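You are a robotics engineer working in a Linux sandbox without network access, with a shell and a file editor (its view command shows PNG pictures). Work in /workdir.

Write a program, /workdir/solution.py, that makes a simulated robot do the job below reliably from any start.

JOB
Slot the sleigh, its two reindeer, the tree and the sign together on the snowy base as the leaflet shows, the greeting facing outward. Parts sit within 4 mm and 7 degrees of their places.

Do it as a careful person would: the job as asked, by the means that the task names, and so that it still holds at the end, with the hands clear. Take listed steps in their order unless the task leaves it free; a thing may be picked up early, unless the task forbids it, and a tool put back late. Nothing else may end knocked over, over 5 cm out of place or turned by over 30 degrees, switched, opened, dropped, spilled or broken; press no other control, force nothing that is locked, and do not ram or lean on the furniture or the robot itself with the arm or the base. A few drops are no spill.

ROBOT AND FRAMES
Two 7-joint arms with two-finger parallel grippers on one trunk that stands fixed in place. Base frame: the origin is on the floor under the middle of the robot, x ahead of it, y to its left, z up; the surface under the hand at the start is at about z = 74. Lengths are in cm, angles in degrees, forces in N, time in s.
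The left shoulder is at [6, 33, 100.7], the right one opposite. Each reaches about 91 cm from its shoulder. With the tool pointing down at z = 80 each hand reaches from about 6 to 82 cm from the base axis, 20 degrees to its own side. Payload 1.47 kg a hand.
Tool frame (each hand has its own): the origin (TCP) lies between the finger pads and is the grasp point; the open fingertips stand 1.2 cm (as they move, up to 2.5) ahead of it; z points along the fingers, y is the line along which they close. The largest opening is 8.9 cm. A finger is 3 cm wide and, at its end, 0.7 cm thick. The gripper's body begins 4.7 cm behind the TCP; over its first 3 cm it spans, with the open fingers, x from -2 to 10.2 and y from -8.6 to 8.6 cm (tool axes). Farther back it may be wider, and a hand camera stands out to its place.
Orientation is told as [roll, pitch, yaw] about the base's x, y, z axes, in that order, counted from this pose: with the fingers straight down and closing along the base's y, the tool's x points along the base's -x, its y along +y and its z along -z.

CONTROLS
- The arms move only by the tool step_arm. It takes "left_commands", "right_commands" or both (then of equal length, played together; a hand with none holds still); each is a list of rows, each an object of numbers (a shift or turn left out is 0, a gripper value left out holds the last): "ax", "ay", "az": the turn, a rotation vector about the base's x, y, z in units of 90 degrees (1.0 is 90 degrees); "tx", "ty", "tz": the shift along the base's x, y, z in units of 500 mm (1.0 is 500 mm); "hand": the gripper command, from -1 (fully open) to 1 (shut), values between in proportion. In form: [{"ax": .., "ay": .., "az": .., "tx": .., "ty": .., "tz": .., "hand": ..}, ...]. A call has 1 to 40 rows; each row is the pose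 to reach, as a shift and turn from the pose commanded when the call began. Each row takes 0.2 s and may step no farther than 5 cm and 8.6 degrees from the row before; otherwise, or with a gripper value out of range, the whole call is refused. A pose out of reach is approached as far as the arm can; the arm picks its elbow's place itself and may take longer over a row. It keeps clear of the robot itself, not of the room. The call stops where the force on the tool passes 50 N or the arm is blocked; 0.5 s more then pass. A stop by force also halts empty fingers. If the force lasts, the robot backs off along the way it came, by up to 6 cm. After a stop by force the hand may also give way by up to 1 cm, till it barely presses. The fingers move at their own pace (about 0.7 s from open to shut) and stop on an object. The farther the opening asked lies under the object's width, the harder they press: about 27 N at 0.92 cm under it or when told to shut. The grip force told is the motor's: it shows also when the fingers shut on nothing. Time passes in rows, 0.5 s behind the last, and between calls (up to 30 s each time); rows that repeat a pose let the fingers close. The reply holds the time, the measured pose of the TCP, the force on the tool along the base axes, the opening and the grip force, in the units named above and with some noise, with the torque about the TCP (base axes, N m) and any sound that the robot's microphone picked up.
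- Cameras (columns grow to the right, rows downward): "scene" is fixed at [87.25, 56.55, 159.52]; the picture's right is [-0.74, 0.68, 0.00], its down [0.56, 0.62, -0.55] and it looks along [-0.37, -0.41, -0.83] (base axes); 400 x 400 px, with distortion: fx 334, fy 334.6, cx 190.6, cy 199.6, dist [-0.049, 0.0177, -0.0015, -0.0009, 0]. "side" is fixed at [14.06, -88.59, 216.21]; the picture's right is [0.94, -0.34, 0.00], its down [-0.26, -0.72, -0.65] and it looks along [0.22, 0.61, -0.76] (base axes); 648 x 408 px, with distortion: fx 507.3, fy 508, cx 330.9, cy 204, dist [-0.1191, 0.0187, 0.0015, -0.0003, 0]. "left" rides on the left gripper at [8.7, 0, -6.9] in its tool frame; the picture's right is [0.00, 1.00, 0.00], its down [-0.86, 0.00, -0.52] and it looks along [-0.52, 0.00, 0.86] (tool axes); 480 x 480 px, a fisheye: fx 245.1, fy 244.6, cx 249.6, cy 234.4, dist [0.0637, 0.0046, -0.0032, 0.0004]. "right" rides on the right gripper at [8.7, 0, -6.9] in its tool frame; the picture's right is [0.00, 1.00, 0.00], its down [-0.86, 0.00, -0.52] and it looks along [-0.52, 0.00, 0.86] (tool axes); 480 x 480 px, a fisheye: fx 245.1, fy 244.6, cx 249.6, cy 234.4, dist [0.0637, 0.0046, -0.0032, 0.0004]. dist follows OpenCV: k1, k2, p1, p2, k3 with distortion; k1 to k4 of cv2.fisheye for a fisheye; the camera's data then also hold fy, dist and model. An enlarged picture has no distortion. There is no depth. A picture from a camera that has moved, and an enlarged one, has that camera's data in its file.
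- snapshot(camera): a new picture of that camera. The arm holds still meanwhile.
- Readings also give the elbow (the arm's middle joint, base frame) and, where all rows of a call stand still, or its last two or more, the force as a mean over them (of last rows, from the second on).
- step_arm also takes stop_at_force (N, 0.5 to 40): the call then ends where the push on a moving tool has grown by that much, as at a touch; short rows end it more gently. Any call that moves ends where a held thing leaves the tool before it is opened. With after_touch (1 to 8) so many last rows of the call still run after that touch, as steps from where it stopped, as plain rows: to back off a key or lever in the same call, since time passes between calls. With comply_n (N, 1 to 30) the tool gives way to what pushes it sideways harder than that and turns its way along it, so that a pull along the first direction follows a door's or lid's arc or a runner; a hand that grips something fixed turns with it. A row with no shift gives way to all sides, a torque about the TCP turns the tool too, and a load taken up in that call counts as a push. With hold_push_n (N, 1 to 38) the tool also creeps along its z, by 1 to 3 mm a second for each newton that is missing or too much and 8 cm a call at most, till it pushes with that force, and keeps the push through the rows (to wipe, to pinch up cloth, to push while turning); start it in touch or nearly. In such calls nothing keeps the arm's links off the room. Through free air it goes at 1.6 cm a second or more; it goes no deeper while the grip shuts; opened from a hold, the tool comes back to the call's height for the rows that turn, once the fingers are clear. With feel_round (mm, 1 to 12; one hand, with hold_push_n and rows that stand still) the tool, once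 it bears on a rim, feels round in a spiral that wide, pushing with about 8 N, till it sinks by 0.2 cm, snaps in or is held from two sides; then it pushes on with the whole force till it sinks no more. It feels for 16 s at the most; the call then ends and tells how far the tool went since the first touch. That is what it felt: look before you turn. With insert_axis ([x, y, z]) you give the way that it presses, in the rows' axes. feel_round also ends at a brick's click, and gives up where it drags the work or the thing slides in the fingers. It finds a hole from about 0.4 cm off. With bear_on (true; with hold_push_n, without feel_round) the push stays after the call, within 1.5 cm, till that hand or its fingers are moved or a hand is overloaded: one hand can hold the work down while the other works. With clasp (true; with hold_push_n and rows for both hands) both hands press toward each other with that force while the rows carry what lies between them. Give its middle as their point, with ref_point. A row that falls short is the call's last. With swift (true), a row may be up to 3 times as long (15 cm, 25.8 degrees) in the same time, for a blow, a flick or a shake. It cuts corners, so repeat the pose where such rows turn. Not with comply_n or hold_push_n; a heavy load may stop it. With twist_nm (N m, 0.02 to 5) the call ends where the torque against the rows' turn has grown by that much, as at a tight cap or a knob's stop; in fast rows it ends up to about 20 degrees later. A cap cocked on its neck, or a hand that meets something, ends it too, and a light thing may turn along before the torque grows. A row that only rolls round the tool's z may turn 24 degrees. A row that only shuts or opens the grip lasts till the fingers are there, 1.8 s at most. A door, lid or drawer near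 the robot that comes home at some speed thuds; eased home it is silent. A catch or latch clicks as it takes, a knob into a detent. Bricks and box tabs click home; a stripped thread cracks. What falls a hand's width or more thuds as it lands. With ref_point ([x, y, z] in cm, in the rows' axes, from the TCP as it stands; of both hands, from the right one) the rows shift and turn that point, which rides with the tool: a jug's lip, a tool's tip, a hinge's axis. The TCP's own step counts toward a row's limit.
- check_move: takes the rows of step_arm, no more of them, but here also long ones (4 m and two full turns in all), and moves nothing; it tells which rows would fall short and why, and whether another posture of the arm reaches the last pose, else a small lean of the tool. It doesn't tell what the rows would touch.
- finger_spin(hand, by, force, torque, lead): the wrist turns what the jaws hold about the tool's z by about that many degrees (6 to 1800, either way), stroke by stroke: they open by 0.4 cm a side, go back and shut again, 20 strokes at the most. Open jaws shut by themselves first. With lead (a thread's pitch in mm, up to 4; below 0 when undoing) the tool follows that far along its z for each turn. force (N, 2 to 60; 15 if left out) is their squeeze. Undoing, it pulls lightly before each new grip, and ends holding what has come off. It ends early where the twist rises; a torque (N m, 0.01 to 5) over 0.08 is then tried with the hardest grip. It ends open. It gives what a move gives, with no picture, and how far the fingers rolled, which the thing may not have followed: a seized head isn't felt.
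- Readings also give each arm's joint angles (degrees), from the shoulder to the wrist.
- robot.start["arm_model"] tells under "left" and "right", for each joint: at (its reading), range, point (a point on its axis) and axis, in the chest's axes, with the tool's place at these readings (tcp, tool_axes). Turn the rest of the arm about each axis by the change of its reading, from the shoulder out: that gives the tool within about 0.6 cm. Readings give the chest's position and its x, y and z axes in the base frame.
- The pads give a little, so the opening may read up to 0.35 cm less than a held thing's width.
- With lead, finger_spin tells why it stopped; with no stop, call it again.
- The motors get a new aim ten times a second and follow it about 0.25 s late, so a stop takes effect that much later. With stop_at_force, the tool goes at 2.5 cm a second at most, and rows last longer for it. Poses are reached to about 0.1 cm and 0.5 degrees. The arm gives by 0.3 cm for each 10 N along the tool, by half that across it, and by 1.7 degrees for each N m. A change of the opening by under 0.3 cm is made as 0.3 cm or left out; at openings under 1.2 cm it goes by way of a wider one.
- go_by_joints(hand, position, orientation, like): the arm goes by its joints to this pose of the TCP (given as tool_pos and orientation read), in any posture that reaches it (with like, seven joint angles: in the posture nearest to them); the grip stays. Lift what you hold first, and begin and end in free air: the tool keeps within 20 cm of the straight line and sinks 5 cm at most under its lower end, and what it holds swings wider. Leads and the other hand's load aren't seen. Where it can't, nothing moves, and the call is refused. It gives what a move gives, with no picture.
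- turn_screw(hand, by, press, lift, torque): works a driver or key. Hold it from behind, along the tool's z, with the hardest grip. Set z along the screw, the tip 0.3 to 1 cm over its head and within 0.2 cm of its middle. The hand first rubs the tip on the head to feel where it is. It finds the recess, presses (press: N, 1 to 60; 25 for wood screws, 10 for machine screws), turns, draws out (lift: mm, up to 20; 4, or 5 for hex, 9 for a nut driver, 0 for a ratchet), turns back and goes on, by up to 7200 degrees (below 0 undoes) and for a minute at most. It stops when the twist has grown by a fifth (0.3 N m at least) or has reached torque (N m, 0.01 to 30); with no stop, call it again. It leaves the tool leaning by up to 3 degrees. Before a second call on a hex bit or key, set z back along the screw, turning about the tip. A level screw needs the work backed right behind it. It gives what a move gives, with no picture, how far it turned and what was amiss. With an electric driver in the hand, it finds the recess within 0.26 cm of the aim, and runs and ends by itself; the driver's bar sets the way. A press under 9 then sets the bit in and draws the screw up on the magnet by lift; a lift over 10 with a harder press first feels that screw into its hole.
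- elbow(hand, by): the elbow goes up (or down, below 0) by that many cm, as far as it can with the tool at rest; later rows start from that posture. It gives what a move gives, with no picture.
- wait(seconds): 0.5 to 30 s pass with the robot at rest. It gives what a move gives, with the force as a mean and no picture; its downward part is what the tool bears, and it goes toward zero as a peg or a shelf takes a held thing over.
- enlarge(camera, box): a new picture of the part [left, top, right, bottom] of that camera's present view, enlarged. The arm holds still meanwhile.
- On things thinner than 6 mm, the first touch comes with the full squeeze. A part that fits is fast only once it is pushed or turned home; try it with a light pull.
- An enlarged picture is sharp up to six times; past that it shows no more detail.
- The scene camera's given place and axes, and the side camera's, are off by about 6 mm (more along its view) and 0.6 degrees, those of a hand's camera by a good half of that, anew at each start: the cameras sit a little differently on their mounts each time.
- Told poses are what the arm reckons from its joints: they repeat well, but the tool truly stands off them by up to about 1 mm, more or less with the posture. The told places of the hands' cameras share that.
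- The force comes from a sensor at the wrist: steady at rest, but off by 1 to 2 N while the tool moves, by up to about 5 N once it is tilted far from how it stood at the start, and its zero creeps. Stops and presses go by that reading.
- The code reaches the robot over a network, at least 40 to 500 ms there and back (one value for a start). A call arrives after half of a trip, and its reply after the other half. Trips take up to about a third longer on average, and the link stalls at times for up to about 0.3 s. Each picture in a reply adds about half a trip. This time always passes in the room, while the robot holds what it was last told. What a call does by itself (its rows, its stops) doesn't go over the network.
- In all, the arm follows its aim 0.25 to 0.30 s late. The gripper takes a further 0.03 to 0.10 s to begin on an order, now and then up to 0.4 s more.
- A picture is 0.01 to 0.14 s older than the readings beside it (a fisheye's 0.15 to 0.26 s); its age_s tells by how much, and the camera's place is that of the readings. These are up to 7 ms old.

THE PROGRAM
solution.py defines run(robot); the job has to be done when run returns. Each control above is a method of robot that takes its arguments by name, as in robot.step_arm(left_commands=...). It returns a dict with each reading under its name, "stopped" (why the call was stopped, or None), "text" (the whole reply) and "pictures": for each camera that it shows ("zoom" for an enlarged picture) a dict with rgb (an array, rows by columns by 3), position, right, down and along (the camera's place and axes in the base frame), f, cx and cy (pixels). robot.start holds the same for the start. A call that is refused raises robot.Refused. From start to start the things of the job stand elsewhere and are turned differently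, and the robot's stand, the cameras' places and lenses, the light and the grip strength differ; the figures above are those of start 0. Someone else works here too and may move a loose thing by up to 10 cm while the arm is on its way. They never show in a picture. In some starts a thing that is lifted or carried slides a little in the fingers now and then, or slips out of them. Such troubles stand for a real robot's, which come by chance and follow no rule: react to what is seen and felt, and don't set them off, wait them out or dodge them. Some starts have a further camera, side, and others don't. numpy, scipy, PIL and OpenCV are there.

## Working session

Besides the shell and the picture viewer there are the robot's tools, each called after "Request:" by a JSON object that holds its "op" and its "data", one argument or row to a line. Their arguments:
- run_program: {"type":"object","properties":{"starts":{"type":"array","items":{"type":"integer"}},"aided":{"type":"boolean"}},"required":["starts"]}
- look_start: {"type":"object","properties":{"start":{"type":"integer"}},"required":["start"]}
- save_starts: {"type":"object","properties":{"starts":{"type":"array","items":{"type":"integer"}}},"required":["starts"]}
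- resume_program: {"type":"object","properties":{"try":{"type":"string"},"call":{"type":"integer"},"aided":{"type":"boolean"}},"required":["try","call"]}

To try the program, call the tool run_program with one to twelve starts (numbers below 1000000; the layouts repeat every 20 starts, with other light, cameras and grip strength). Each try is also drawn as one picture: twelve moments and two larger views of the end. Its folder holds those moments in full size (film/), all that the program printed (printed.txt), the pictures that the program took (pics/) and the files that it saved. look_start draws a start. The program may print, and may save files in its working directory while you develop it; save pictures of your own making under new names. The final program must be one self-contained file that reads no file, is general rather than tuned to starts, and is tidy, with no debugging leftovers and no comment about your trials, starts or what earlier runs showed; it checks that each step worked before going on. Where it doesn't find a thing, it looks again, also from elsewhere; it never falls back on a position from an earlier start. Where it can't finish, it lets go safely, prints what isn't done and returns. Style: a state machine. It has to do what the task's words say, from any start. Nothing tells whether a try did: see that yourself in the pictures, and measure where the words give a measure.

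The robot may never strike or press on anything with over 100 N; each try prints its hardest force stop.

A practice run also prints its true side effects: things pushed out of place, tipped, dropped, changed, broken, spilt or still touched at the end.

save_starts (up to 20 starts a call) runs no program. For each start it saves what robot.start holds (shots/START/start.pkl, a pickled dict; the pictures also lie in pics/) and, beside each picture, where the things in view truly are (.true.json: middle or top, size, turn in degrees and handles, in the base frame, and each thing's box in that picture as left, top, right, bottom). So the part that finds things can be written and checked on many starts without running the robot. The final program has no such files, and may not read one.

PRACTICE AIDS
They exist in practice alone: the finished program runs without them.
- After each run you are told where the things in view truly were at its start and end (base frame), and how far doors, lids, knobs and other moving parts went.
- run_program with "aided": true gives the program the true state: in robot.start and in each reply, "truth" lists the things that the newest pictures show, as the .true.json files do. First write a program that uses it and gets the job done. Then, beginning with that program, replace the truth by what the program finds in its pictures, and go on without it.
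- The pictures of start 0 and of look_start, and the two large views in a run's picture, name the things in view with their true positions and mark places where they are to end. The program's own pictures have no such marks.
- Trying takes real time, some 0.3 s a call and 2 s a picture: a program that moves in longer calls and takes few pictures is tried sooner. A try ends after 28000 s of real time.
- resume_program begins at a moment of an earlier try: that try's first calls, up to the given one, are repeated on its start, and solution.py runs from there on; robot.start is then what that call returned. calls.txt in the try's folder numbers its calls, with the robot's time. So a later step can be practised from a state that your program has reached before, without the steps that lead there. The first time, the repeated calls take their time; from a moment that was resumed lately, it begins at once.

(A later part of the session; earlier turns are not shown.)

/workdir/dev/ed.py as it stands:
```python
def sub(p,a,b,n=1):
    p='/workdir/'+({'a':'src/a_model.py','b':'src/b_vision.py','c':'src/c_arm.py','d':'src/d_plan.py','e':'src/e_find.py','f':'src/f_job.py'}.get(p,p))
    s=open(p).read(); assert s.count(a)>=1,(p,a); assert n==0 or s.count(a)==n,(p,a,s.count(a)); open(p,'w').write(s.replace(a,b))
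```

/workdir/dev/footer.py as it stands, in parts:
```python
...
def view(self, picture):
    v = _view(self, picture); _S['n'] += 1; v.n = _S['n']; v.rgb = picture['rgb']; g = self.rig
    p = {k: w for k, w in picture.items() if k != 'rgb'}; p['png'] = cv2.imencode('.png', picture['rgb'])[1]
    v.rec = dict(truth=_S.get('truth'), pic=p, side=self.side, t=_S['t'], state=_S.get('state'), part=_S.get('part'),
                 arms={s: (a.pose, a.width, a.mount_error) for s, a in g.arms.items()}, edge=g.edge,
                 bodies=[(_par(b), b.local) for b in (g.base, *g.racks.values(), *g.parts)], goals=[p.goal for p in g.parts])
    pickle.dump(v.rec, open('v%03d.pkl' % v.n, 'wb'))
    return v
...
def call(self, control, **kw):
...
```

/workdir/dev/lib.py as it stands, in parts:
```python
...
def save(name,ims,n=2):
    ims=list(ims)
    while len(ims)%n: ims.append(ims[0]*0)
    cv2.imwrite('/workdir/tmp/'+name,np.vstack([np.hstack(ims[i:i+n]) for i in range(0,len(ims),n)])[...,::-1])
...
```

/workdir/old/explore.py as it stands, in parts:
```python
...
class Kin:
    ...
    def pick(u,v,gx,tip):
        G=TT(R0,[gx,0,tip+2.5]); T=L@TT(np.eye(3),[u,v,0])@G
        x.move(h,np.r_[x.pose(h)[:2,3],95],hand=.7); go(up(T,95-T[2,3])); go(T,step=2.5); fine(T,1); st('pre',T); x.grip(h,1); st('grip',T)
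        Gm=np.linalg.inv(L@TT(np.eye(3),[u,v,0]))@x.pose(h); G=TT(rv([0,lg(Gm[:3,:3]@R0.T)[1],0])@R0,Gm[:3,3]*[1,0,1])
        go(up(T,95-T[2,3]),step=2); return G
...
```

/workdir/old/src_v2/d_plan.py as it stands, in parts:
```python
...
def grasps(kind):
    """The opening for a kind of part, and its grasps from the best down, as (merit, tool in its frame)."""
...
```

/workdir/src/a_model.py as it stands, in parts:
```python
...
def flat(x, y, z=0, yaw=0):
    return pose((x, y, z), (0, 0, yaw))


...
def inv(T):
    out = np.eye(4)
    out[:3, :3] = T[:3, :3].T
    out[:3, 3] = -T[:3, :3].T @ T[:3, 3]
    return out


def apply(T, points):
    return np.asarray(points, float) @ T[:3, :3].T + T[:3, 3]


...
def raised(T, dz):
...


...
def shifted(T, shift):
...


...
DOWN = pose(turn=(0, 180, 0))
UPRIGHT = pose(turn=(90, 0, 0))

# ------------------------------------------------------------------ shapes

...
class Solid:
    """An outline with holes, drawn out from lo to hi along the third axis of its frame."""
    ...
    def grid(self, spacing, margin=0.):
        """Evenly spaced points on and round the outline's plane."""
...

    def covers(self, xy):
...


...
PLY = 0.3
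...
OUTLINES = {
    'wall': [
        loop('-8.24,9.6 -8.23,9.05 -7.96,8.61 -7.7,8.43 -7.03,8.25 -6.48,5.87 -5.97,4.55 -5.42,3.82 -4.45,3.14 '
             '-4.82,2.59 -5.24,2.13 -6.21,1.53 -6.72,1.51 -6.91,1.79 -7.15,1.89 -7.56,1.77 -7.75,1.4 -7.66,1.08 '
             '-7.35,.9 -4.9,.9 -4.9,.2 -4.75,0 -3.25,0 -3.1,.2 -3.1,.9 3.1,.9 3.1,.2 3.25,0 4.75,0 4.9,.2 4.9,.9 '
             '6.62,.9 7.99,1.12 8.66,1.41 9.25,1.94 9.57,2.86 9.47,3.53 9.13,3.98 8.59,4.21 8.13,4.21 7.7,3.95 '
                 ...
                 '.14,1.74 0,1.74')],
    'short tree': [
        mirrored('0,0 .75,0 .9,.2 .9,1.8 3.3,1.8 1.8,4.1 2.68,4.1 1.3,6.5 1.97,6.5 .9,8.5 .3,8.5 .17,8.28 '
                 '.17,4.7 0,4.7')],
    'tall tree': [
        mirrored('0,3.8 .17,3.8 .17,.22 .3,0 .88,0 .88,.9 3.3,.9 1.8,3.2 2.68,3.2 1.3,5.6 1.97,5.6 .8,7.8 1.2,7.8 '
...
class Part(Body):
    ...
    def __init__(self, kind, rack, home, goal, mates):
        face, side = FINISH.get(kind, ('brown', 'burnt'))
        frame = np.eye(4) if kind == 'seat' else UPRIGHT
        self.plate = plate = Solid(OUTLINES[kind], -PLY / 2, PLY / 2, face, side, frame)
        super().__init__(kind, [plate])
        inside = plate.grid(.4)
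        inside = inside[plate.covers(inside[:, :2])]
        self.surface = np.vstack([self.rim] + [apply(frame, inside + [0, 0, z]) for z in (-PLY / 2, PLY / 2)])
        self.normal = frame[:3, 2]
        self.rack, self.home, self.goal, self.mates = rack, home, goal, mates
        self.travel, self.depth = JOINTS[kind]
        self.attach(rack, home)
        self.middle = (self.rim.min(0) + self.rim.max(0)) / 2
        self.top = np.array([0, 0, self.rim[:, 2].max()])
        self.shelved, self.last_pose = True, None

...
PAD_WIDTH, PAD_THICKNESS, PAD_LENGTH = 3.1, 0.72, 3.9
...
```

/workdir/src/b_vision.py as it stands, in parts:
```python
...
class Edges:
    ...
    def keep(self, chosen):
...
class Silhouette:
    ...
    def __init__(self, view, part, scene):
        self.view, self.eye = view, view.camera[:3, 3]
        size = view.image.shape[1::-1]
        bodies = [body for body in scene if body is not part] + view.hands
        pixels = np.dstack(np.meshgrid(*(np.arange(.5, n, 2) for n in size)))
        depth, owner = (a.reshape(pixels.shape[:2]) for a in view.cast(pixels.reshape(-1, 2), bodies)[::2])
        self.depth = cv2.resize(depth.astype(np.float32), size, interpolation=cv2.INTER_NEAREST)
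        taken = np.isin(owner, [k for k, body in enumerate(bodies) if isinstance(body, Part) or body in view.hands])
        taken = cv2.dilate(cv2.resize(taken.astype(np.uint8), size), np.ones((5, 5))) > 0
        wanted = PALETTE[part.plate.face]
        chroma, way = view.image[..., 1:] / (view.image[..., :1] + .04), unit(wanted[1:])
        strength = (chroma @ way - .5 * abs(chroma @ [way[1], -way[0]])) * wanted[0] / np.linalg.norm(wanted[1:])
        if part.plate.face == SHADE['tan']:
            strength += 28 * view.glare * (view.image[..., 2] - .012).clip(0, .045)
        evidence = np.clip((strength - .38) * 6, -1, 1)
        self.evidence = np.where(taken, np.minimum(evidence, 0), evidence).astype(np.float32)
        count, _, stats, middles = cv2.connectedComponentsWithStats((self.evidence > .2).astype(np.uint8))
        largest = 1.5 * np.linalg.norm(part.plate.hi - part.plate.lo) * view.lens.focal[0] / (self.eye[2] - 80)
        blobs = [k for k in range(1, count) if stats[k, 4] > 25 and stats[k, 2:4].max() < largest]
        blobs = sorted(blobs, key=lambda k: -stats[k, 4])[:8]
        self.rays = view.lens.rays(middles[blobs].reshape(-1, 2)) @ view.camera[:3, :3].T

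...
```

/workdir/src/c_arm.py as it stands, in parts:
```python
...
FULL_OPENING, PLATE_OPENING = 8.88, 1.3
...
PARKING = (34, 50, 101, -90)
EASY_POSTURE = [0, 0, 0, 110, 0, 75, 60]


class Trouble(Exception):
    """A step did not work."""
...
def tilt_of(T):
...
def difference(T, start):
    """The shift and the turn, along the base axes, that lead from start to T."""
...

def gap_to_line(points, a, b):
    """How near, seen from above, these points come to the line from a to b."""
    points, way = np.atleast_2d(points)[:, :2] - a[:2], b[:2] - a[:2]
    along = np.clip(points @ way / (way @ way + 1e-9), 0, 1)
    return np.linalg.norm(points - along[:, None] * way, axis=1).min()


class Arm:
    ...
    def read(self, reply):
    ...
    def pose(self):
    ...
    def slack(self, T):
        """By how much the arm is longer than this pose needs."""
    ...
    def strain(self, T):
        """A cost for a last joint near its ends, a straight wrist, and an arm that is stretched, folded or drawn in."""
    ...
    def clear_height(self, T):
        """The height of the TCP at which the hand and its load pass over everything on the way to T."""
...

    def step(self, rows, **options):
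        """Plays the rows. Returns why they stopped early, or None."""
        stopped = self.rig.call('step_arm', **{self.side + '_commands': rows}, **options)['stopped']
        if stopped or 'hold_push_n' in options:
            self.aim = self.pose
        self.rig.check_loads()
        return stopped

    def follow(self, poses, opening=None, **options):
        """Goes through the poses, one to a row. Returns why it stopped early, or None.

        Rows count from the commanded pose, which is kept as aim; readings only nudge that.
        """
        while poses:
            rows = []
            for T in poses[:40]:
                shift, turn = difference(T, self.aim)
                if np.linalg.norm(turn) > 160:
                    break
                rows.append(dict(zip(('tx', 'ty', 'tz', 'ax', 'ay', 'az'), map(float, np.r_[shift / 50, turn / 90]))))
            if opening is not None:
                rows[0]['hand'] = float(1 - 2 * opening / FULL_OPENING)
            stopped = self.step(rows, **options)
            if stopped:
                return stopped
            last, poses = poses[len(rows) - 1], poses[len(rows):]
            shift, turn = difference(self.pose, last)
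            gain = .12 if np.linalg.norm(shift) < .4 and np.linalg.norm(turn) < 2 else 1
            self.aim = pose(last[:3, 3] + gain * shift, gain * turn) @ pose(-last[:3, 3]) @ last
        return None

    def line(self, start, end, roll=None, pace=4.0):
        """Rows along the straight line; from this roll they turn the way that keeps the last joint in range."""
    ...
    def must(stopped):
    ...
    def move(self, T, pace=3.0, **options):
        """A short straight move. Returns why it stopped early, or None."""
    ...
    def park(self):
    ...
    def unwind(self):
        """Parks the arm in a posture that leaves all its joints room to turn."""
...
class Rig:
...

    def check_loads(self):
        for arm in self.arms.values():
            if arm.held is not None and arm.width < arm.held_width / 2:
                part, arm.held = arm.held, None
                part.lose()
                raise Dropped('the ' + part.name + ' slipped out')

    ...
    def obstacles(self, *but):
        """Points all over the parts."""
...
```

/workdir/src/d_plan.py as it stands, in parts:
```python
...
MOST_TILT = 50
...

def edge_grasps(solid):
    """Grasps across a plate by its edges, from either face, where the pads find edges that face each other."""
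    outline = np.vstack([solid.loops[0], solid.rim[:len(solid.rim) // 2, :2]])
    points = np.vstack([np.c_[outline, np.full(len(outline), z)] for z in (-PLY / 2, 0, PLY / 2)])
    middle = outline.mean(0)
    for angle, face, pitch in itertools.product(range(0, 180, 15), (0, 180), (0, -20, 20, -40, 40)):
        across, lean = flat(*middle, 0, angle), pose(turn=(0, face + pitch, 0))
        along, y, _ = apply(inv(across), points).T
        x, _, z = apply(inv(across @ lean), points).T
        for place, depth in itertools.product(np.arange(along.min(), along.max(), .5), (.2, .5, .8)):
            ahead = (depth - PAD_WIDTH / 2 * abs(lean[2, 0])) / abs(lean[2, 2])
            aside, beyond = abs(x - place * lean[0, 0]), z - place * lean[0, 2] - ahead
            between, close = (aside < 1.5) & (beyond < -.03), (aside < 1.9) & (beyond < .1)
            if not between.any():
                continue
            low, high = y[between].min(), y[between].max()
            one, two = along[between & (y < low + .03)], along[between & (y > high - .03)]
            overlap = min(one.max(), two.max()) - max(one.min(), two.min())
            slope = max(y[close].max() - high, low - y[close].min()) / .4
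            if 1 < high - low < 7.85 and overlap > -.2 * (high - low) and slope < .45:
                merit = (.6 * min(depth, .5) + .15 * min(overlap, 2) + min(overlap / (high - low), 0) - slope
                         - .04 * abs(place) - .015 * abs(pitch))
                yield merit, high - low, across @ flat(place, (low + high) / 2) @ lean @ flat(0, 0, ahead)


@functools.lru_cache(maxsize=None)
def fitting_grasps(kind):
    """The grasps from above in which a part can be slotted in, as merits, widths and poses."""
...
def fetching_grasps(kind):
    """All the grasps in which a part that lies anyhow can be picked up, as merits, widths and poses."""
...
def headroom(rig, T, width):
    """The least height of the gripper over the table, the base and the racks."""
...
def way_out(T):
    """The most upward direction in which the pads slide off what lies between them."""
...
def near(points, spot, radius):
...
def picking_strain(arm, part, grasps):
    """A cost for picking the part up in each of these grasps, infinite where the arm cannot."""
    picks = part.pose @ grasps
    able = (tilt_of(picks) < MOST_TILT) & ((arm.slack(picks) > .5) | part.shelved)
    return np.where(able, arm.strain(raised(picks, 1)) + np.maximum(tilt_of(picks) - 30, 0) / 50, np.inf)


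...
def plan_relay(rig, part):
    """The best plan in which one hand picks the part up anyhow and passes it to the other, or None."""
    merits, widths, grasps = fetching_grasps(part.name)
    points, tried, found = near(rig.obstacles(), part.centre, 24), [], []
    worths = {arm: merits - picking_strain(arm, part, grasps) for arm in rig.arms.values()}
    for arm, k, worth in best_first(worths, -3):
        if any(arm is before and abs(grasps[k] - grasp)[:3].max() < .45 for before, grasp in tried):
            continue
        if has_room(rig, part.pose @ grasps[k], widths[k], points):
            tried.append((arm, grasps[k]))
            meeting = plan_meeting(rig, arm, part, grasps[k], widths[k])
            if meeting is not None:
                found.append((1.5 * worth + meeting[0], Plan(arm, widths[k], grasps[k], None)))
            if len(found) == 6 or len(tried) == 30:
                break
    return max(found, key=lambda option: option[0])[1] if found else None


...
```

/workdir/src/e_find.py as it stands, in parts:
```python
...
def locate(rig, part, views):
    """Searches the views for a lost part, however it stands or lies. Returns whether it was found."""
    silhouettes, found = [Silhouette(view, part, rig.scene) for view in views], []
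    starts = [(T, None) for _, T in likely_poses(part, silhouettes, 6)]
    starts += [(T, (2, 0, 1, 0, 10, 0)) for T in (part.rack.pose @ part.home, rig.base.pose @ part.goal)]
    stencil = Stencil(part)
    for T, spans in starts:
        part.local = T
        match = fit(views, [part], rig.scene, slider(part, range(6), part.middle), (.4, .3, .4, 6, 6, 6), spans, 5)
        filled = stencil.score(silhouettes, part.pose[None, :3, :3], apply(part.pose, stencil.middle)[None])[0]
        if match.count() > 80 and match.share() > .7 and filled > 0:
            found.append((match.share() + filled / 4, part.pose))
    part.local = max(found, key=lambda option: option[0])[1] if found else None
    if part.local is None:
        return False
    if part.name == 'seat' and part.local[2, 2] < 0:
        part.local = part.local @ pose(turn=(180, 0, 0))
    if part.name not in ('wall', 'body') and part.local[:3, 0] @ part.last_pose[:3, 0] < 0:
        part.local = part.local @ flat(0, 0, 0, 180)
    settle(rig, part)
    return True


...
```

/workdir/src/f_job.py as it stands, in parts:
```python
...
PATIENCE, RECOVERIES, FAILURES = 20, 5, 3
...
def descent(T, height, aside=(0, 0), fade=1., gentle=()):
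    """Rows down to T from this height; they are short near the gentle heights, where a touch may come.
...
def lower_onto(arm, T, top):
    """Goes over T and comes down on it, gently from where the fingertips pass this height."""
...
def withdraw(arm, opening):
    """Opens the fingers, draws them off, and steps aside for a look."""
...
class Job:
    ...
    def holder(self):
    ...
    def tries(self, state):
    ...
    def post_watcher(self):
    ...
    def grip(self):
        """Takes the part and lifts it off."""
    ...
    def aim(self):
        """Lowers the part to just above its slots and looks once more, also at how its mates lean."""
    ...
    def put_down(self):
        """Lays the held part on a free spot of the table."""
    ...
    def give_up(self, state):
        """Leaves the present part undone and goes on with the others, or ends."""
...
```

View /workdir/tmp/s.png

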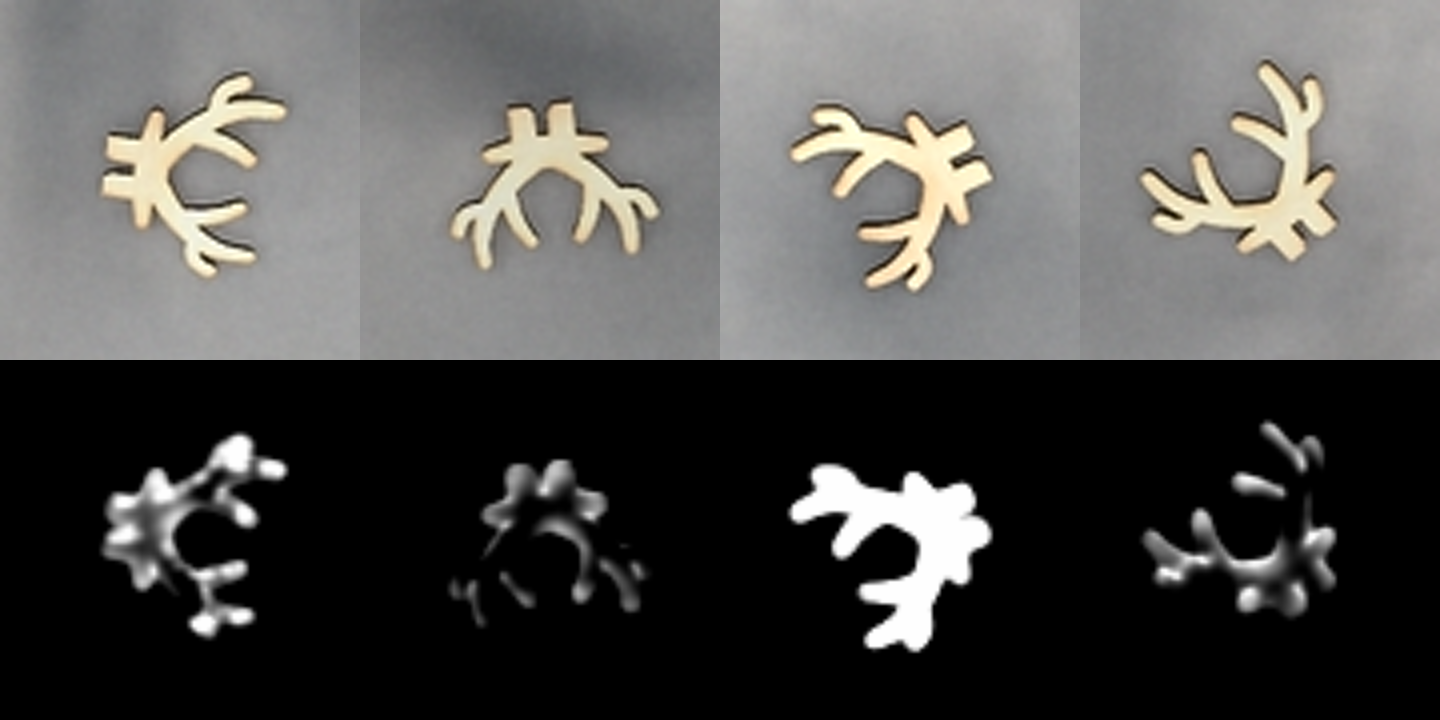

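```bash
cd /workdir/dev; export PYTHONDONTWRITEBYTECODE=1; mkdir -p ../old/src_v3b; cp ../src/* ../old/src_v3b/; cat > e1.py <<'E'
from ed import sub
import re
s=open('/workdir/src/d_plan.py').read()
a=s.index('def edge_grasps'); b=s.index('@functools.lru_cache(maxsize=None)\ndef fitting_grasps')
s=s[:a]+'''def spans_across(solid):
    """Where pads hold a plate by its edges without turning it: merit, width, pose, and whether both edges are straight."""
    outline = np.vstack([np.linspace(a, b, int(np.linalg.norm(b - a) / .05) + 2)
                         for a, b in zip(solid.loops[0], np.roll(solid.loops[0], 1, 0))])
    inside = solid.grid(.1)[:, :2]
    middle = inside[solid.covers(inside)].mean(0)
    for angle in range(0, 180, 3):
        across = flat(*middle, 0, angle)
        x, y = ((outline - middle) @ across[:2, :2]).T
        for place in .35 * np.arange(np.ceil(x.min() / .35), x.max() / .35):
            aside = abs(x - place)
            low, high = y[aside < 1.5].min(), y[aside < 1.5].max()
            one, two = (x[(aside < 1.15) & touching] - place for touching in (y < low + .05, y > high - .05))
            if not (len(one) and len(two) and 1.2 < high - low < 7.85):
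                continue
            lever = min(one.max() - two.min(), two.max() - one.min())
            slope = max(y[aside < 1.9].max() - high, low - y[aside < 1.9].min()) / .4
            if lever > -.04 * (high - low) and slope < .3:
                merit = .35 * min(lever, 2) - 2 * slope - .1 * abs(place) - .02 * (high - low)
                straight = all(np.histogram(side, 4, (-.6, .6))[0].all() for side in (one, two))
                yield merit, high - low, across @ flat(place, (low + high) / 2), straight


def edge_grasps(solid):
    """Grasps across a plate by its edges, from either face; on straight edges also with a corner of the pads."""
    for merit, width, span, straight in spans_across(solid):
        for face, pitch, depth in itertools.product((0, 180), (0, -20, 20, -35, 35) if straight else (0,), (.2, .45)):
            corner = flat(np.sign(pitch) * (PAD_WIDTH / 2 - .3), 0, -.3 * abs(np.tan(np.radians(pitch))))
            tip = span @ pose(turn=(0, face, 0)) @ flat(0, 0, depth) @ pose(turn=(0, pitch, 0)) @ corner
            yield merit + .6 * depth - .01 * abs(pitch), width, tip


'''+s[b:]
open('/workdir/src/d_plan.py','w').write(s)
E
python e1.py; cat > q2.py <<'E'
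from lib import *
ims=[]
for kind in OUTLINES:
    im=np.full((330,480,3),255,np.uint8); L=OUTLINES[kind]; c=(L[0].min(0)+L[0].max(0))/2; k=24 if kind in('wall','tall tree','short tree') else 38
    P=lambda p:np.rint((np.asarray(p)[...,:2]-c)*[k,-k]+[240,165]).astype(np.int32)
    cv2.fillPoly(im,[P(l) for l in L],(210,190,160)); S=Solid(L,-.15,.15,'brown','burnt'); t=time.time(); C=sorted(spans_across(S),key=lambda o:-o[0]); keep=[]
    for o in C:
        if all(abs(o[2][:2,0]@q[2][:2,0])<.97 or np.linalg.norm(o[2][:2,3]-q[2][:2,3])>1.4 for q in keep): keep.append(o)
    E=list(edge_grasps(S)); print(kind,len(C),sum(o[3] for o in C),len(E),'%.1fs'%(time.time()-t),' | '.join('%.2f w%.1f%s'%(o[0],o[1],'S'*o[3]) for o in keep[:7]))
    for i,o in enumerate(keep[:7]):
        col=tuple(int(v) for v in cv2.applyColorMap(np.uint8([[i*36]]),cv2.COLORMAP_JET)[0,0]*.8)
        for s in(-1,1):
            a,b=P(apply(o[2],[[-1.5,s*o[1]/2,0],[1.5,s*o[1]/2,0]])); cv2.line(im,tuple(a),tuple(b),col,2); cv2.putText(im,str(i),tuple(P(apply(o[2],[0,s*(o[1]/2+.3),0]))),0,.5,col,2)
    ims.append(im)
save('s.png',ims,4)
S=Solid(OUTLINES['seat'],-.15,.15,'brown','burnt'); sp=next(o for o in spans_across(S) if o[3])
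for m,w,T in list(edge_grasps(S))[:60]:
    q=apply(inv(sp[2])@T,[[-1.55,0,0],[1.55,0,0]])
    if abs(q[:,1]).max()<.01 and abs(q[:,0]).max()<3.2: print(q[:,[0,2]].ravel().round(2),end=' ')
E
python q2.py
```

```text
wall 111 6 540 0.1s 0.60 w5.1S | -0.41 w6.7 | -0.55 w7.0 | -0.70 w6.9 | -0.73 w7.2 | -0.75 w3.3 | -0.76 w6.7
bearer 105 7 532 0.1s 0.54 w2.3S | 0.53 w6.6S | 0.26 w1.9S | 0.24 w1.9S | -0.08 w6.9 | -0.08 w6.9 | -0.20 w2.3
seat 77 26 724 0.1s 0.61 w4.6S | 0.59 w5.6S | 0.43 w4.6S | 0.43 w4.6S | 0.31 w5.6S | 0.29 w5.6S | -0.14 w7.2
backrest 125 10 660 0.1s 0.57 w6.6S | 0.32 w6.6S | 0.30 w5.6 | -0.03 w6.6 | -0.12 w7.6 | -0.12 w7.6 | -0.26 w7.6
dashboard 98 10 552 0.1s 0.62 w4.0S | 0.57 w6.6S | 0.14 w6.6 | -0.09 w6.6 | -0.12 w4.0 | -0.12 w4.0 | -0.13 w7.3
leg 158 7 744 0.1s 0.55 w5.7 | 0.53 w3.0 | 0.30 w3.1S | 0.09 w3.0 | 0.00 w6.1 | 0.00 w6.1 | -0.23 w3.1
body 80 2 352 0.1s 0.51 w2.4S | 0.00 w7.1 | -0.16 w7.1 | -0.22 w3.2 | -0.22 w5.2 | -0.37 w5.3
antlers 115 0 460 0.1s 0.19 w5.1 | 0.19 w5.1 | -0.04 w5.8 | -0.09 w5.4 | -0.09 w5.4 | -0.11 w5.1 | -0.11 w5.1
short tree 79 0 316 0.1s -0.07 w6.3 | -0.07 w6.3 | -0.15 w5.4 | -0.19 w4.4 | -0.19 w4.4 | -0.26 w6.6 | -0.36 w3.9
tall tree 53 0 212 0.1s -0.07 w6.3 | -0.07 w6.3 | -0.08 w5.4 | -0.15 w6.4 | -0.15 w6.4 | -0.26 w3.9 | -0.36 w6.6
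star 64 0 256 0.0s 0.33 w3.6 | 0.33 w3.6 | 0.33 w3.6 | 0.32 w3.7 | 0.32 w3.7 | -0.06 w3.8 | -0.06 w3.8
sign 43 11 348 0.1s 0.64 w2.9S | 0.28 w2.9S | 0.27 w2.9S | -0.06 w2.0 | -0.08 w2.0 | -0.28 w7.1 | -0.28 w7.1
[-1.9  0.2  1.2  0.2] [-1.9   0.45  1.2   0.45] [ 1.2 -0.2 -1.9 -0.2] [ 1.2  -0.45 -1.9  -0.45] [-1.55  0.2   1.55  0.2 ] [-1.55  0.45  1.55  0.45] [-2.59 -0.86  0.32  0.2 ] [-2.59 -0.61  0.32  0.45] [-0.32  0.2   2.59 -0.86] [-0.32  0.45  2.59 -0.61] [-2.17 -1.58  0.37  0.2 ] [-2.17 -1.33  0.37  0.45] [-0.37  0.2   2.17 -1.58] [-0.37  0.45  2.17 -1.33] [ 1.55 -0.2  -1.55 -0.2 ] [ 1.55 -0.45 -1.55 -0.45] [ 2.59  0.86 -0.32 -0.2 ] [ 2.59  0.61 -0.32 -0.45] [ 0.32 -0.2  -2.59  0.86] [ 0.32 -0.45 -2.59  0.61] [ 2.17  1.58 -0.37 -0.2 ] [ 2.17  1.33 -0.37 -0.45] [ 0.37 -0.2  -2.17  1.58] [ 0.37 -0.45 -2.17  1.33] [-1.2  0.2  1.9  0.2] [-1.2   0.45  1.9   0.45] [-2.24 -0.86  0.67  0.2 ] [-2.24 -0.61  0.67  0.45] [ 0.03  0.2   2.94 -0.86] [ 0.03  0.45  2.94 -0.61] [-1.82 -1.58  0.72  0.2 ] [-1.82 -1.33  0.72  0.45] [-0.02  0.2   2.52 -1.58] [-0.02  0.45  2.52 -1.33] [ 1.9 -0.2 -1.2 -0.2] [ 1.9  -0.45 -1.2  -0.45] [ 2.94  0.86  0.03 -0.2 ] [ 2.94  0.61  0.03 -0.45] [ 0.67 -0.2  -2.24  0.86] [ 0.67 -0.45 -2.24  0.61] [ 2.52  1.58 -0.02 -0.2 ] [ 2.52  1.33 -0.02 -0.45] [ 0.72 -0.2  -1.82  1.58] [ 0.72 -0.45 -1.82  1.33] [-0.85  0.2   2.25  0.2 ] [-0.85  0.45  2.25  0.45] [-1.89 -0.86  1.02  0.2 ] [-1.89 -0.61  1.02  0.45] [-1.47 -1.58  1.07  0.2 ] [-1.47 -1.33  1.07  0.45] [ 0.33  0.2   2.87 -1.58] [ 0.33  0.45  2.87 -1.33] [ 2.25 -0.2  -0.85 -0.2 ] [ 2.25 -0.45 -0.85 -0.45] [ 1.02 -0.2  -1.89  0.86] [ 1.02 -0.45 -1.89  0.61] 
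```

View /workdir/tmp/s.png

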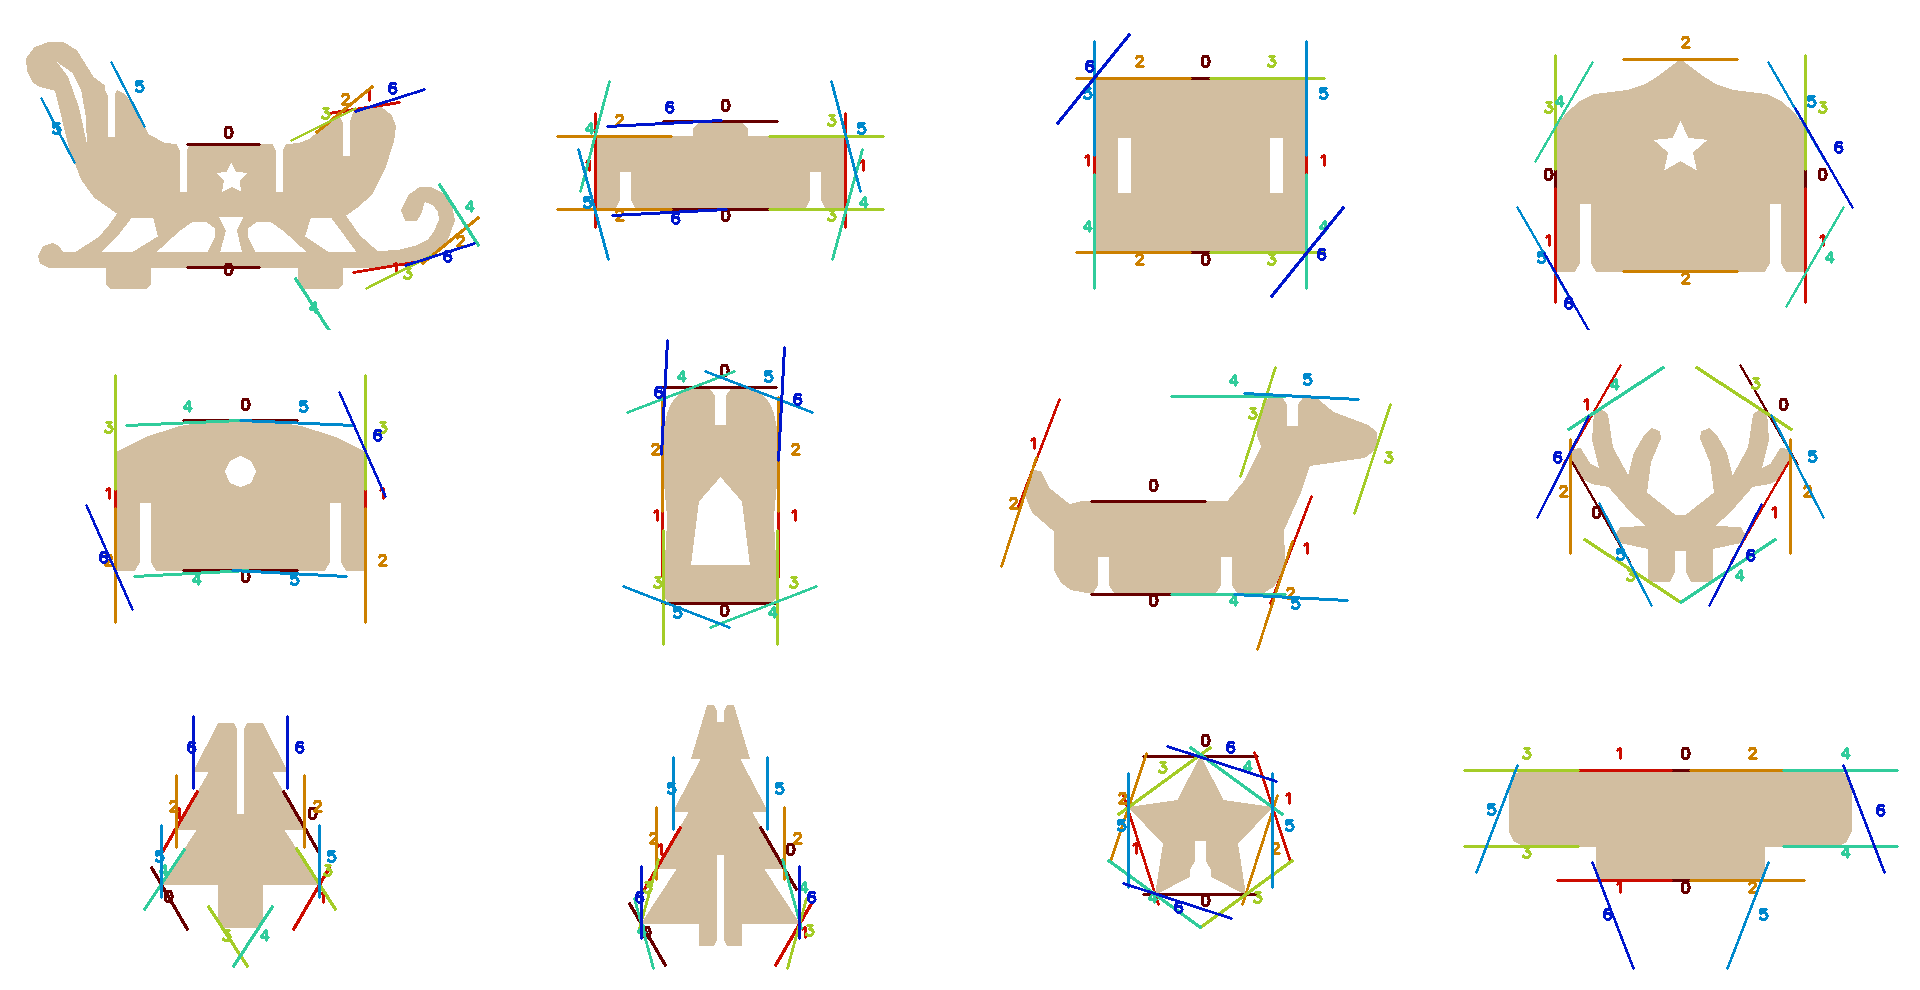

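```bash
cd /workdir/dev; export PYTHONDONTWRITEBYTECODE=1; cat > e2.py <<'E'
from ed import sub
sub('d','''                merit = .35 * min(lever, 2) - 2 * slope - .1 * abs(place) - .02 * (high - low)
''','''                off_middle = max(one.min(), two.min(), -one.max(), -two.max(), 0)
                merit = .35 * min(lever, 2) - 2 * slope - .3 * off_middle - .1 * abs(place) - .04 * (high - low - 2)
''')
# retries with other grasps
sub('a',"self.shelved, self.last_pose = True, None","self.shelved, self.last_pose, self.missed = True, None, []")
sub('d','''    """A cost for picking the part up in each of these grasps, infinite where the arm cannot."""
    picks = part.pose @ grasps
    able = (tilt_of(picks) < MOST_TILT) & ((arm.slack(picks) > .5) | part.shelved)
    return np.where(able, arm.strain(raised(picks, 1)) + np.maximum(tilt_of(picks) - 30, 0) / 50, np.inf)
''','''    """A cost for picking the part up in each of these grasps: infinite where the arm cannot, high where it has missed."""
    picks = part.pose @ grasps
    able = (tilt_of(picks) < MOST_TILT) & ((arm.slack(picks) > .5) | part.shelved)
    costs = arm.strain(raised(picks, 1)) + np.maximum(tilt_of(picks) - 30, 0) / 50
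    for missed in part.missed:
        alike = (abs(grasps[:, :3, 1] @ missed[:3, 1]) > .95) & (grasps[:, :3, 2] @ missed[:3, 2] > .9)
        costs += alike * np.maximum(.6 - .2 * np.linalg.norm((grasps - missed)[:, :3, 3], axis=1), 0)
    return np.where(able, costs, np.inf)
''')
# the seat may be taken from what counts as its underside
sub('d','''    merits, widths, grasps = fetching_grasps(part.name)
    points, tried''','''    merits, widths, grasps = fetching_grasps(part.name)
    if part.name == 'seat' and part.pose[2, 2] > 0:
        part.local = part.local @ OVER
    points, tried''')
sub('a',"UPRIGHT = pose(turn=(90, 0, 0))\n","UPRIGHT = pose(turn=(90, 0, 0))\nOVER = pose(turn=(180, 0, 0))\n")
sub('e',"part.local = part.local @ pose(turn=(180, 0, 0))","part.local = part.local @ OVER")
# rows, aim and loads
sub('c','''def gap_to_line(''','''def bridged(start, poses):
    """The poses, with more between them wherever a step is too long for one row."""
    rows = []
    for T in poses:
        shift, turn = difference(T, start)
        count = int(max(np.linalg.norm(shift) / 4.9, np.linalg.norm(turn) / 8.5)) + 1
        rows += [pose(start[:3, 3] + a * shift, a * turn) @ pose(-start[:3, 3]) @ start for a in np.arange(1, count) / count]
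        rows.append(T)
        start = T
    return rows


def gap_to_line(''')
sub('c','''    def step(self, rows, **options):
        """Plays the rows. Returns why they stopped early, or None."""
        stopped = self.rig.call('step_arm', **{self.side + '_commands': rows}, **options)['stopped']
        if stopped or 'hold_push_n' in options:
            self.aim = self.pose
        self.rig.check_loads()
        return stopped

    def follow(self, poses, opening=None, **options):
        """Goes through the poses, one to a row. Returns why it stopped early, or None.

        Rows count from the commanded pose, which is kept as aim; readings only nudge that.
        """
        while poses:
            rows = []
''','''    def step(self, rows, end=None, **options):
        """Plays the rows, which lead to the given end. Returns why they stopped early, or None.

        Rows count from the commanded pose, which is kept as aim; readings only nudge that.
        """
        stopped = self.rig.call('step_arm', **{self.side + '_commands': rows}, **options)['stopped']
        if stopped or 'hold_push_n' in options:
            self.aim = self.pose
        elif end is not None:
            shift, turn = difference(self.pose, end)
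            gain = .12 if np.linalg.norm(shift) < .4 and np.linalg.norm(turn) < 2 else 1
            self.aim = pose(end[:3, 3] + gain * shift, gain * turn) @ pose(-end[:3, 3]) @ end
        self.rig.check_loads(stopped)
        return stopped

    def follow(self, poses, opening=None, **options):
        """Goes through the poses, one to a row. Returns why it stopped early, or None."""
        while poses:
            poses, rows = bridged(self.aim, poses), []
''')
sub('c','''            stopped = self.step(rows, **options)
            if stopped:
                return stopped
            last, poses = poses[len(rows) - 1], poses[len(rows):]
            shift, turn = difference(self.pose, last)
            gain = .12 if np.linalg.norm(shift) < .4 and np.linalg.norm(turn) < 2 else 1
            self.aim = pose(last[:3, 3] + gain * shift, gain * turn) @ pose(-last[:3, 3]) @ last
        return None
''','''            stopped = self.step(rows, poses[len(rows) - 1], **options)
            if stopped and LOST_LOAD not in stopped:
                return stopped
            if not stopped:
                poses = poses[len(rows):]
            elif len(poses) > 1:
                poses = poses[max(np.argmin([abs(T - self.pose).sum() for T in poses[:len(rows)]]), 1):]
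        return None
''')
sub('c','''    def check_loads(self):
        for arm in self.arms.values():
            if arm.held is not None and arm.width < arm.held_width / 2:
''','''    def check_loads(self, stopped):
        for arm in self.arms.values():
            if arm.held is not None and (arm.width < max(arm.held_width / 2, arm.held_width - .7) or LOST_LOAD in (stopped or '')):
''')
sub('c',"EASY_POSTURE = [0, 0, 0, 110, 0, 75, 60]\n","EASY_POSTURE = [0, 0, 0, 110, 0, 75, 60]\nLOST_LOAD = 'left the tool'\n")
sub('b','''            strength += 28 * view.glare * (view.image[..., 2] - .012).clip(0, .045)
''','''            strength = np.maximum(strength, 4 * chroma[..., 1]) + 28 * view.glare * (view.image[..., 2] - .012).clip(0, .045)
''')
E
python e2.py; grep -h "left the tool" ../runs/01[5-9]*/log.txt | cut -c1-210 | grep -v TROUBLE | sed 's/j \[.*\] r/r/; s/stops so far[^,]*,[^,]*,//' | head -30;  grep -h "the held" ../runs/01[2-8]*/log.txt | wc -l
```

```text
 227.6    left 29  [50.19 30.75 90.88] tilt 0 r22 w 0.0 F [-0.7  0.   0.4]  ['heard: thud, thud', 'stopped in row 15 (left hand): the held thing left the tool; the comma']
 497.1    right 26  [41.11 22.56 92.68] tilt 0 r38 w 0.0 F [-0.4 -0.1 -0.4]  ['heard: thud', 'stopped in row 26 (right hand): the held thing left the tool; the comm']
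 667.8    right 27  [34.81 21.78 92.56] tilt 0 r42 w 0.0 F [-0.1 -0.1 -0.4]  ['heard: thud', 'stopped in row 27 (right hand): the held thing left the tool; the comm']
 916.9    right 32  [ 75.18 -24.11  90.66] tilt 0 r99 w 0.0 F [-0.2 -0.2 -0.6]  ['stopped in row 5 (right hand): the held thing left the tool; the comma']
1503.4    right 21  [46.12  3.14 96.89] tilt 0 r22 w 0.0 F [ 0.8 -0.7 -1.1]  ['heard: thud', 'stopped in row 7 (right hand): the held thing left the tool; the comma']
1845.1    left 27  [50.31 -2.51 96.62] tilt 0 r-27 w 0.0 F [0.  1.6 0.4]  ['heard: thud', 'stopped in row 21 (left hand): the held thing left the tool; the comma']
1990.6    left 27  [41.05 18.12 95.9 ] tilt 0 r-44 w 0.0 F [-0.2  1.5  0.5]  ['heard: thud', 'stopped in row 27 (left hand): the held thing left the tool; the comma']
2351.6    right 32  [40.82  8.47 92.62] tilt 0 r-5 w 0.0 F [-0.2 -1.4 -0.2]  ['heard: thud', 'stopped in row 32 (right hand): the held thing left the tool; the comm']
2518.9    right 26  [ 35.3  -38.72  99.65] tilt 0 r51 w 0.0 F [-0.5 -1.8 -0.3]  ['heard: thud', 'stopped in row 6 (right hand): the held thing left the tool; the comma']
2561.9    right 19  [ 46.11 -28.99  91.46] tilt 31 r-95 w 0.0 F [-1.  -1.8 -0.3]  ['heard: thud', 'stopped in row 13 (right hand): the held thing left the tool; the comm']
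3549.9    right 26  [ 35.66 -32.72  98.28] tilt 0 r43 w 0.0 F [ 0.  -0.2  0.3]  ['heard: thud', 'stopped in row 9 (right hand): the held thing left the tool; the comma']
3919.9    left 27  [44.05  1.62 96.72] tilt 0 r-13 w 0.0 F [ 0.3  3.  -0.3]  ['heard: thud', 'stopped in row 13 (left hand): the held thing left the tool; the comma']
4776.3    right 26  [ 35.05 -22.56  96.87] tilt 0 r36 w 0.0 F [-0.7 -0.3  1. ]  ['heard: thud', 'stopped in row 13 (right hand): the held thing left the tool; the comm']
5892.8    left 27  [54.56 -3.65 96.57] tilt 4 r39 w 0.0 F [ 0.7  3.9 -1.7]  ['heard: thud', 'stopped in row 23 (left hand): the held thing left the tool; the comma']
6388.5    right 29  [51.28 -2.93 97.49] tilt 0 r49 w 0.0 F [ 0.  -1.3  0.6]  ['heard: thud', 'stopped in row 10 (right hand): the held thing left the tool; the comm']
6609.1    right 23  [53.12 -4.84 97.51] tilt 0 r71 w 0.0 F [-0.2 -1.5  0.1]  ['heard: thud', 'stopped in row 18 (right hand): the held thing left the tool; the comm']
7190.4    left 21  [49.85 -3.36 96.49] tilt 0 r-63 w 0.0 F [ 0.1  3.9 -1. ]  ['heard: thud', 'stopped in row 5 (left hand): the held thing left the tool; the comman']
1461.6    left 4  [63.37 -8.11 78.55] tilt 0 r59 w 3.39 F [-0.3  0.3 -0.9]  [' 'stopped in row 3 (left hand): the held thing left the tool; 
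1987.3    right 1  [ 81.05 -28.74  77.11] tilt 20 r-10 w 0.0 F [-1.  -0.3  0.1]  [' 'stopped in row 1 (right hand): the held thing left the 
2150.4    right 7  [ 82.11 -29.16  81.75] tilt 20 r-9 w 0.0 F [-0.2 -0.7 -0.7]  [' 'stopped in row 3 (right hand): the held thing left the t
 552.4    left 26  [ 38.12  13.45 105.07] tilt 15 r-38 w 2.07 F [-0.1  0.   1.3]  ['heard: thud', 'stopped in row 26 (right hand): the held thing left the tool; the comm']
 832.8    right 1  [ 45.03 -11.31  76.43] tilt 19 r-3 w 6.08 F [-1.  -1.1  1.8]  [' 'stopped in row 1 (right hand): the held thing left the 
 835.1 RESULT body B pitch 20 FAIL ang 69 place 0.0 w 7.11 ov 0.30 sl 0.00 l 0.30 0.66 | z -0.09 -0.25 0.25 w 6.08 6.08 6.08 F [-1.0, -1.1, 1.8] 0.2 stopped in row 1 (right hand): the held thing left the tool;
 846.4    right 5  [ 44.49 -10.63  76.49] tilt 19 r-4 w 6.16 F [-1.  -1.1 -0.2]  [' 'stopped in row 3 (right hand): the held thing left the 
 848.6 RESULT body C pitch 20 FAIL ang 69 place 0.0 w 7.11 ov 0.30 sl 0.00 l 0.30 0.66 | z -0.01 -0.28 0.31 w 6.16 6.16 6.16 F [-1.0, -1.1, -0.2] 0.1 stopped in row 3 (right hand): the held thing left the tool;
 262.5    left 8  [43.66 20.25 84.5 ] tilt 0 r2 w 0.84 F [-0.6  0.5 -0.2]  ['stopped in row 8 (left hand): the held thing left the tool; the comman']
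 334.8    left 8  [41.98 21.25 77.45] tilt 0 r29 w 5.52 F [0.1 0.4 0.3]  ['stopped in row 4 (left hand): the held thing left the tool; the comman']
 347.6    left 5  [41.39 20.52 76.28] tilt 0 r28 w 5.16 F [ 0.2 -0.1  1.1]  ['stopped in row 5 (left hand): the held thing left the tool; the comman']
 349.8 RESULT short tree C pitch 0 FAIL ang 63 place -2.3 w 6.37 ov 0.02 sl 0.00 l 0.02 0.68 | z -0.03 -0.24 0.33 w 5.16 5.4 5.4 F [0.2, -0.1, 1.1] 4.8 stopped in row 5 (left hand): the held thing left the tool
 363.6    left 1  [41.03 19.3  76.22] tilt 0 r-29 w 5.44 F [0.5 0.3 0.3]  ['stopped in row 1 (left hand): the held thing left the tool; the comman']
28
```

```bash
cd /workdir/dev; export PYTHONDONTWRITEBYTECODE=1; cat > e3.py <<'E'
from ed import sub
sub('c','''            if stopped and LOST_LOAD not in stopped:
                return stopped
            if not stopped:
                poses = poses[len(rows):]
            elif len(poses) > 1:
                poses = poses[max(np.argmin([abs(T - self.pose).sum() for T in poses[:len(rows)]]), 1):]
''','''            if stopped:
                return stopped
            poses = poses[len(rows):]
''')
sub('c',"check_loads(stopped)","check_loads()"); sub('c',"check_loads(self, stopped)","check_loads(self)")
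sub('c',"(arm.width < max(arm.held_width / 2, arm.held_width - .7) or LOST_LOAD in (stopped or ''))","arm.width < max(arm.held_width / 2, arm.held_width - .7)")
sub('c',"LOST_LOAD = 'left the tool'\n","")
sub('f','''    arm.must(arm.follow(descent(T, height, (above - T)[:2, 3], height), stop_at_force=5))
''','''    while True:
        stopped = arm.follow(descent(T, height, way[:2] * height / way[2], height), stop_at_force=5)
        left = arm.pose[2, 3] - T[2, 3]
        if not stopped or left < .15:
            return
        if left > height - .4:
            raise Trouble(stopped)
        height = left
''')
sub('f','''    """Goes over T and comes down on it, gently from where the fingertips pass this height."""''','''    """Goes over T and comes down on it, gently from where the fingertips pass this height, unless that is blocked."""''')
sub('f','''    arm.grip(0)
    return abs(''','''    arm.grip(max(width - 1.1, 0))
    return abs(''')
sub('f','''    """Shuts the fingers. Returns whether they stopped on something of this width."""''','''    """Closes the fingers firmly on this width. Returns whether they stopped on something there."""''')
sub('f','''        around = apply(part.pose, part.rim) if shelved else near(rig.obstacles(), pick[:3, 3], 12)
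        lower_onto(arm, pick, around[:, 2].max())
        if not closes_on''','''        around = apply(part.pose, part.rim) if shelved else near(rig.obstacles(), pick[:3, 3], 12)
        part.missed.append(self.plan.grasp)
        lower_onto(arm, pick, around[:, 2].max())
        if self.plan.width != PLY and headroom(rig, pick, self.plan.width) < .1:
            arm.follow([raised(pick, -dz) for dz in np.linspace(.05, .6, 12)], stop_at_force=2.5)
        if not closes_on''')
sub('f','''            self.post_watcher()
            return self.insert
        arm.must(arm.move(shifted(arm.aim, 1.5 * way_out(pick)), pace=.5))
        return self.carry
''','''            self.post_watcher()
            return self.insert
        arm.must(arm.move(shifted(arm.pose if arm.pose[2, 3] > arm.aim[2, 3] + .15 else arm.aim, 1.5 * way_out(pick)), pace=.5))
        part.missed.pop()
        return self.carry
''')
sub('f',"shifted(arm.pose if arm.pose[2, 3] > arm.aim[2, 3] + .15 else arm.aim, 1.5 * way_out(pick))","shifted(pick, 1.5 * way_out(pick))")
sub('f','''        """Frees the hands and brings them into an easy posture; a held part stays held."""
        for arm in sorted(self.rig.arms.values(), key=lambda arm: arm.held is not None):
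            if arm.held is None and arm.pose[2, 3] < arm.clear_height(arm.pose) - 1:
                withdraw(arm, min(arm.rounded_width + 1, FULL_OPENING))
            arm.unwind()
        return self.choose if self.holder is None else self.carry
''','''        """Frees the hands and brings them into an easy posture; a held part stays held."""
        for arm in sorted(self.rig.arms.values(), key=lambda arm: arm.held is not None):
            set_free(arm)
            if arm.held is None or arm.is_wound or self.tries(self.recover) > 1:
                arm.unwind()
        if self.holder is None:
            return self.choose
        return self.carry if self.holder.held in self.todo else self.put_down
''')
sub('f','''            if arm.held is None or arm.is_wound or self.tries(self.recover) > 1:
                arm.unwind()
''','''            arm.unwind()
''')
sub('f','''def closes_on(''','''def set_free(arm):
    """Takes an empty hand that is down among things up out of them."""
    if arm.held is None and arm.pose[2, 3] < arm.clear_height(arm.pose) - 1:
        withdraw(arm, min(arm.rounded_width + 1.5, FULL_OPENING))


def closes_on(''')
sub('f','''            if len(self.failed) < FAILURES:
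                return self.choose if self.holder is None else self.put_down
        return None if state in (self.finish, self.recover) else self.finish
''','''            if len(self.failed) < FAILURES:
                return self.recover
        return None if self.tries(self.finish) > 1 else self.finish
''')
sub('f','def give_up(self, state):','def give_up(self):')
sub('f','self.give_up(state)','self.give_up()'); sub('f','return self.give_up(self.seek)','return self.give_up'); sub('f','return self.give_up(self.postpone)','return self.give_up')
sub('f','''        if self.holder is not None:
            self.put_down()
        for arm in self.rig.arms.values():
            arm.park()
''','''        self.part = None
        self.failed, self.todo = self.failed + self.todo, []
        for arm in self.rig.arms.values():
            set_free(arm)
        if self.holder is not None:
            self.put_down()
        for arm in self.rig.arms.values():
            arm.park()
''')
E
python e3.py; sed -n '/def run(self)/,/All parts/p;/def give_up/,/# -- ending/p' ../src/f_job.py
```

```text
    def run(self):
        state = self.stretch
        while state is not None:
            self.visits[state, self.part] += 1
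            patient = self.tries(state) <= (RECOVERIES if state == self.recover else PATIENCE)
            try:
                state = state() if patient else self.give_up()
            except Dropped as trouble:
                print('Trouble:', trouble)
                state = self.choose
            except Trouble as trouble:
                print('Trouble:', trouble)
                state = self.recover
        left = self.failed + self.todo
        print('Not done: ' + ', '.join(part.name for part in left) if left else 'All parts are in place.')
    def give_up(self):
        """Leaves the present part undone and goes on with the others, or ends."""
        if self.part in self.todo:
            self.todo.remove(self.part)
            self.failed.append(self.part)
            self.visits.clear()
            if len(self.failed) < FAILURES:
                return self.recover
        return None if self.tries(self.finish) > 1 else self.finish

    # -- ending
```

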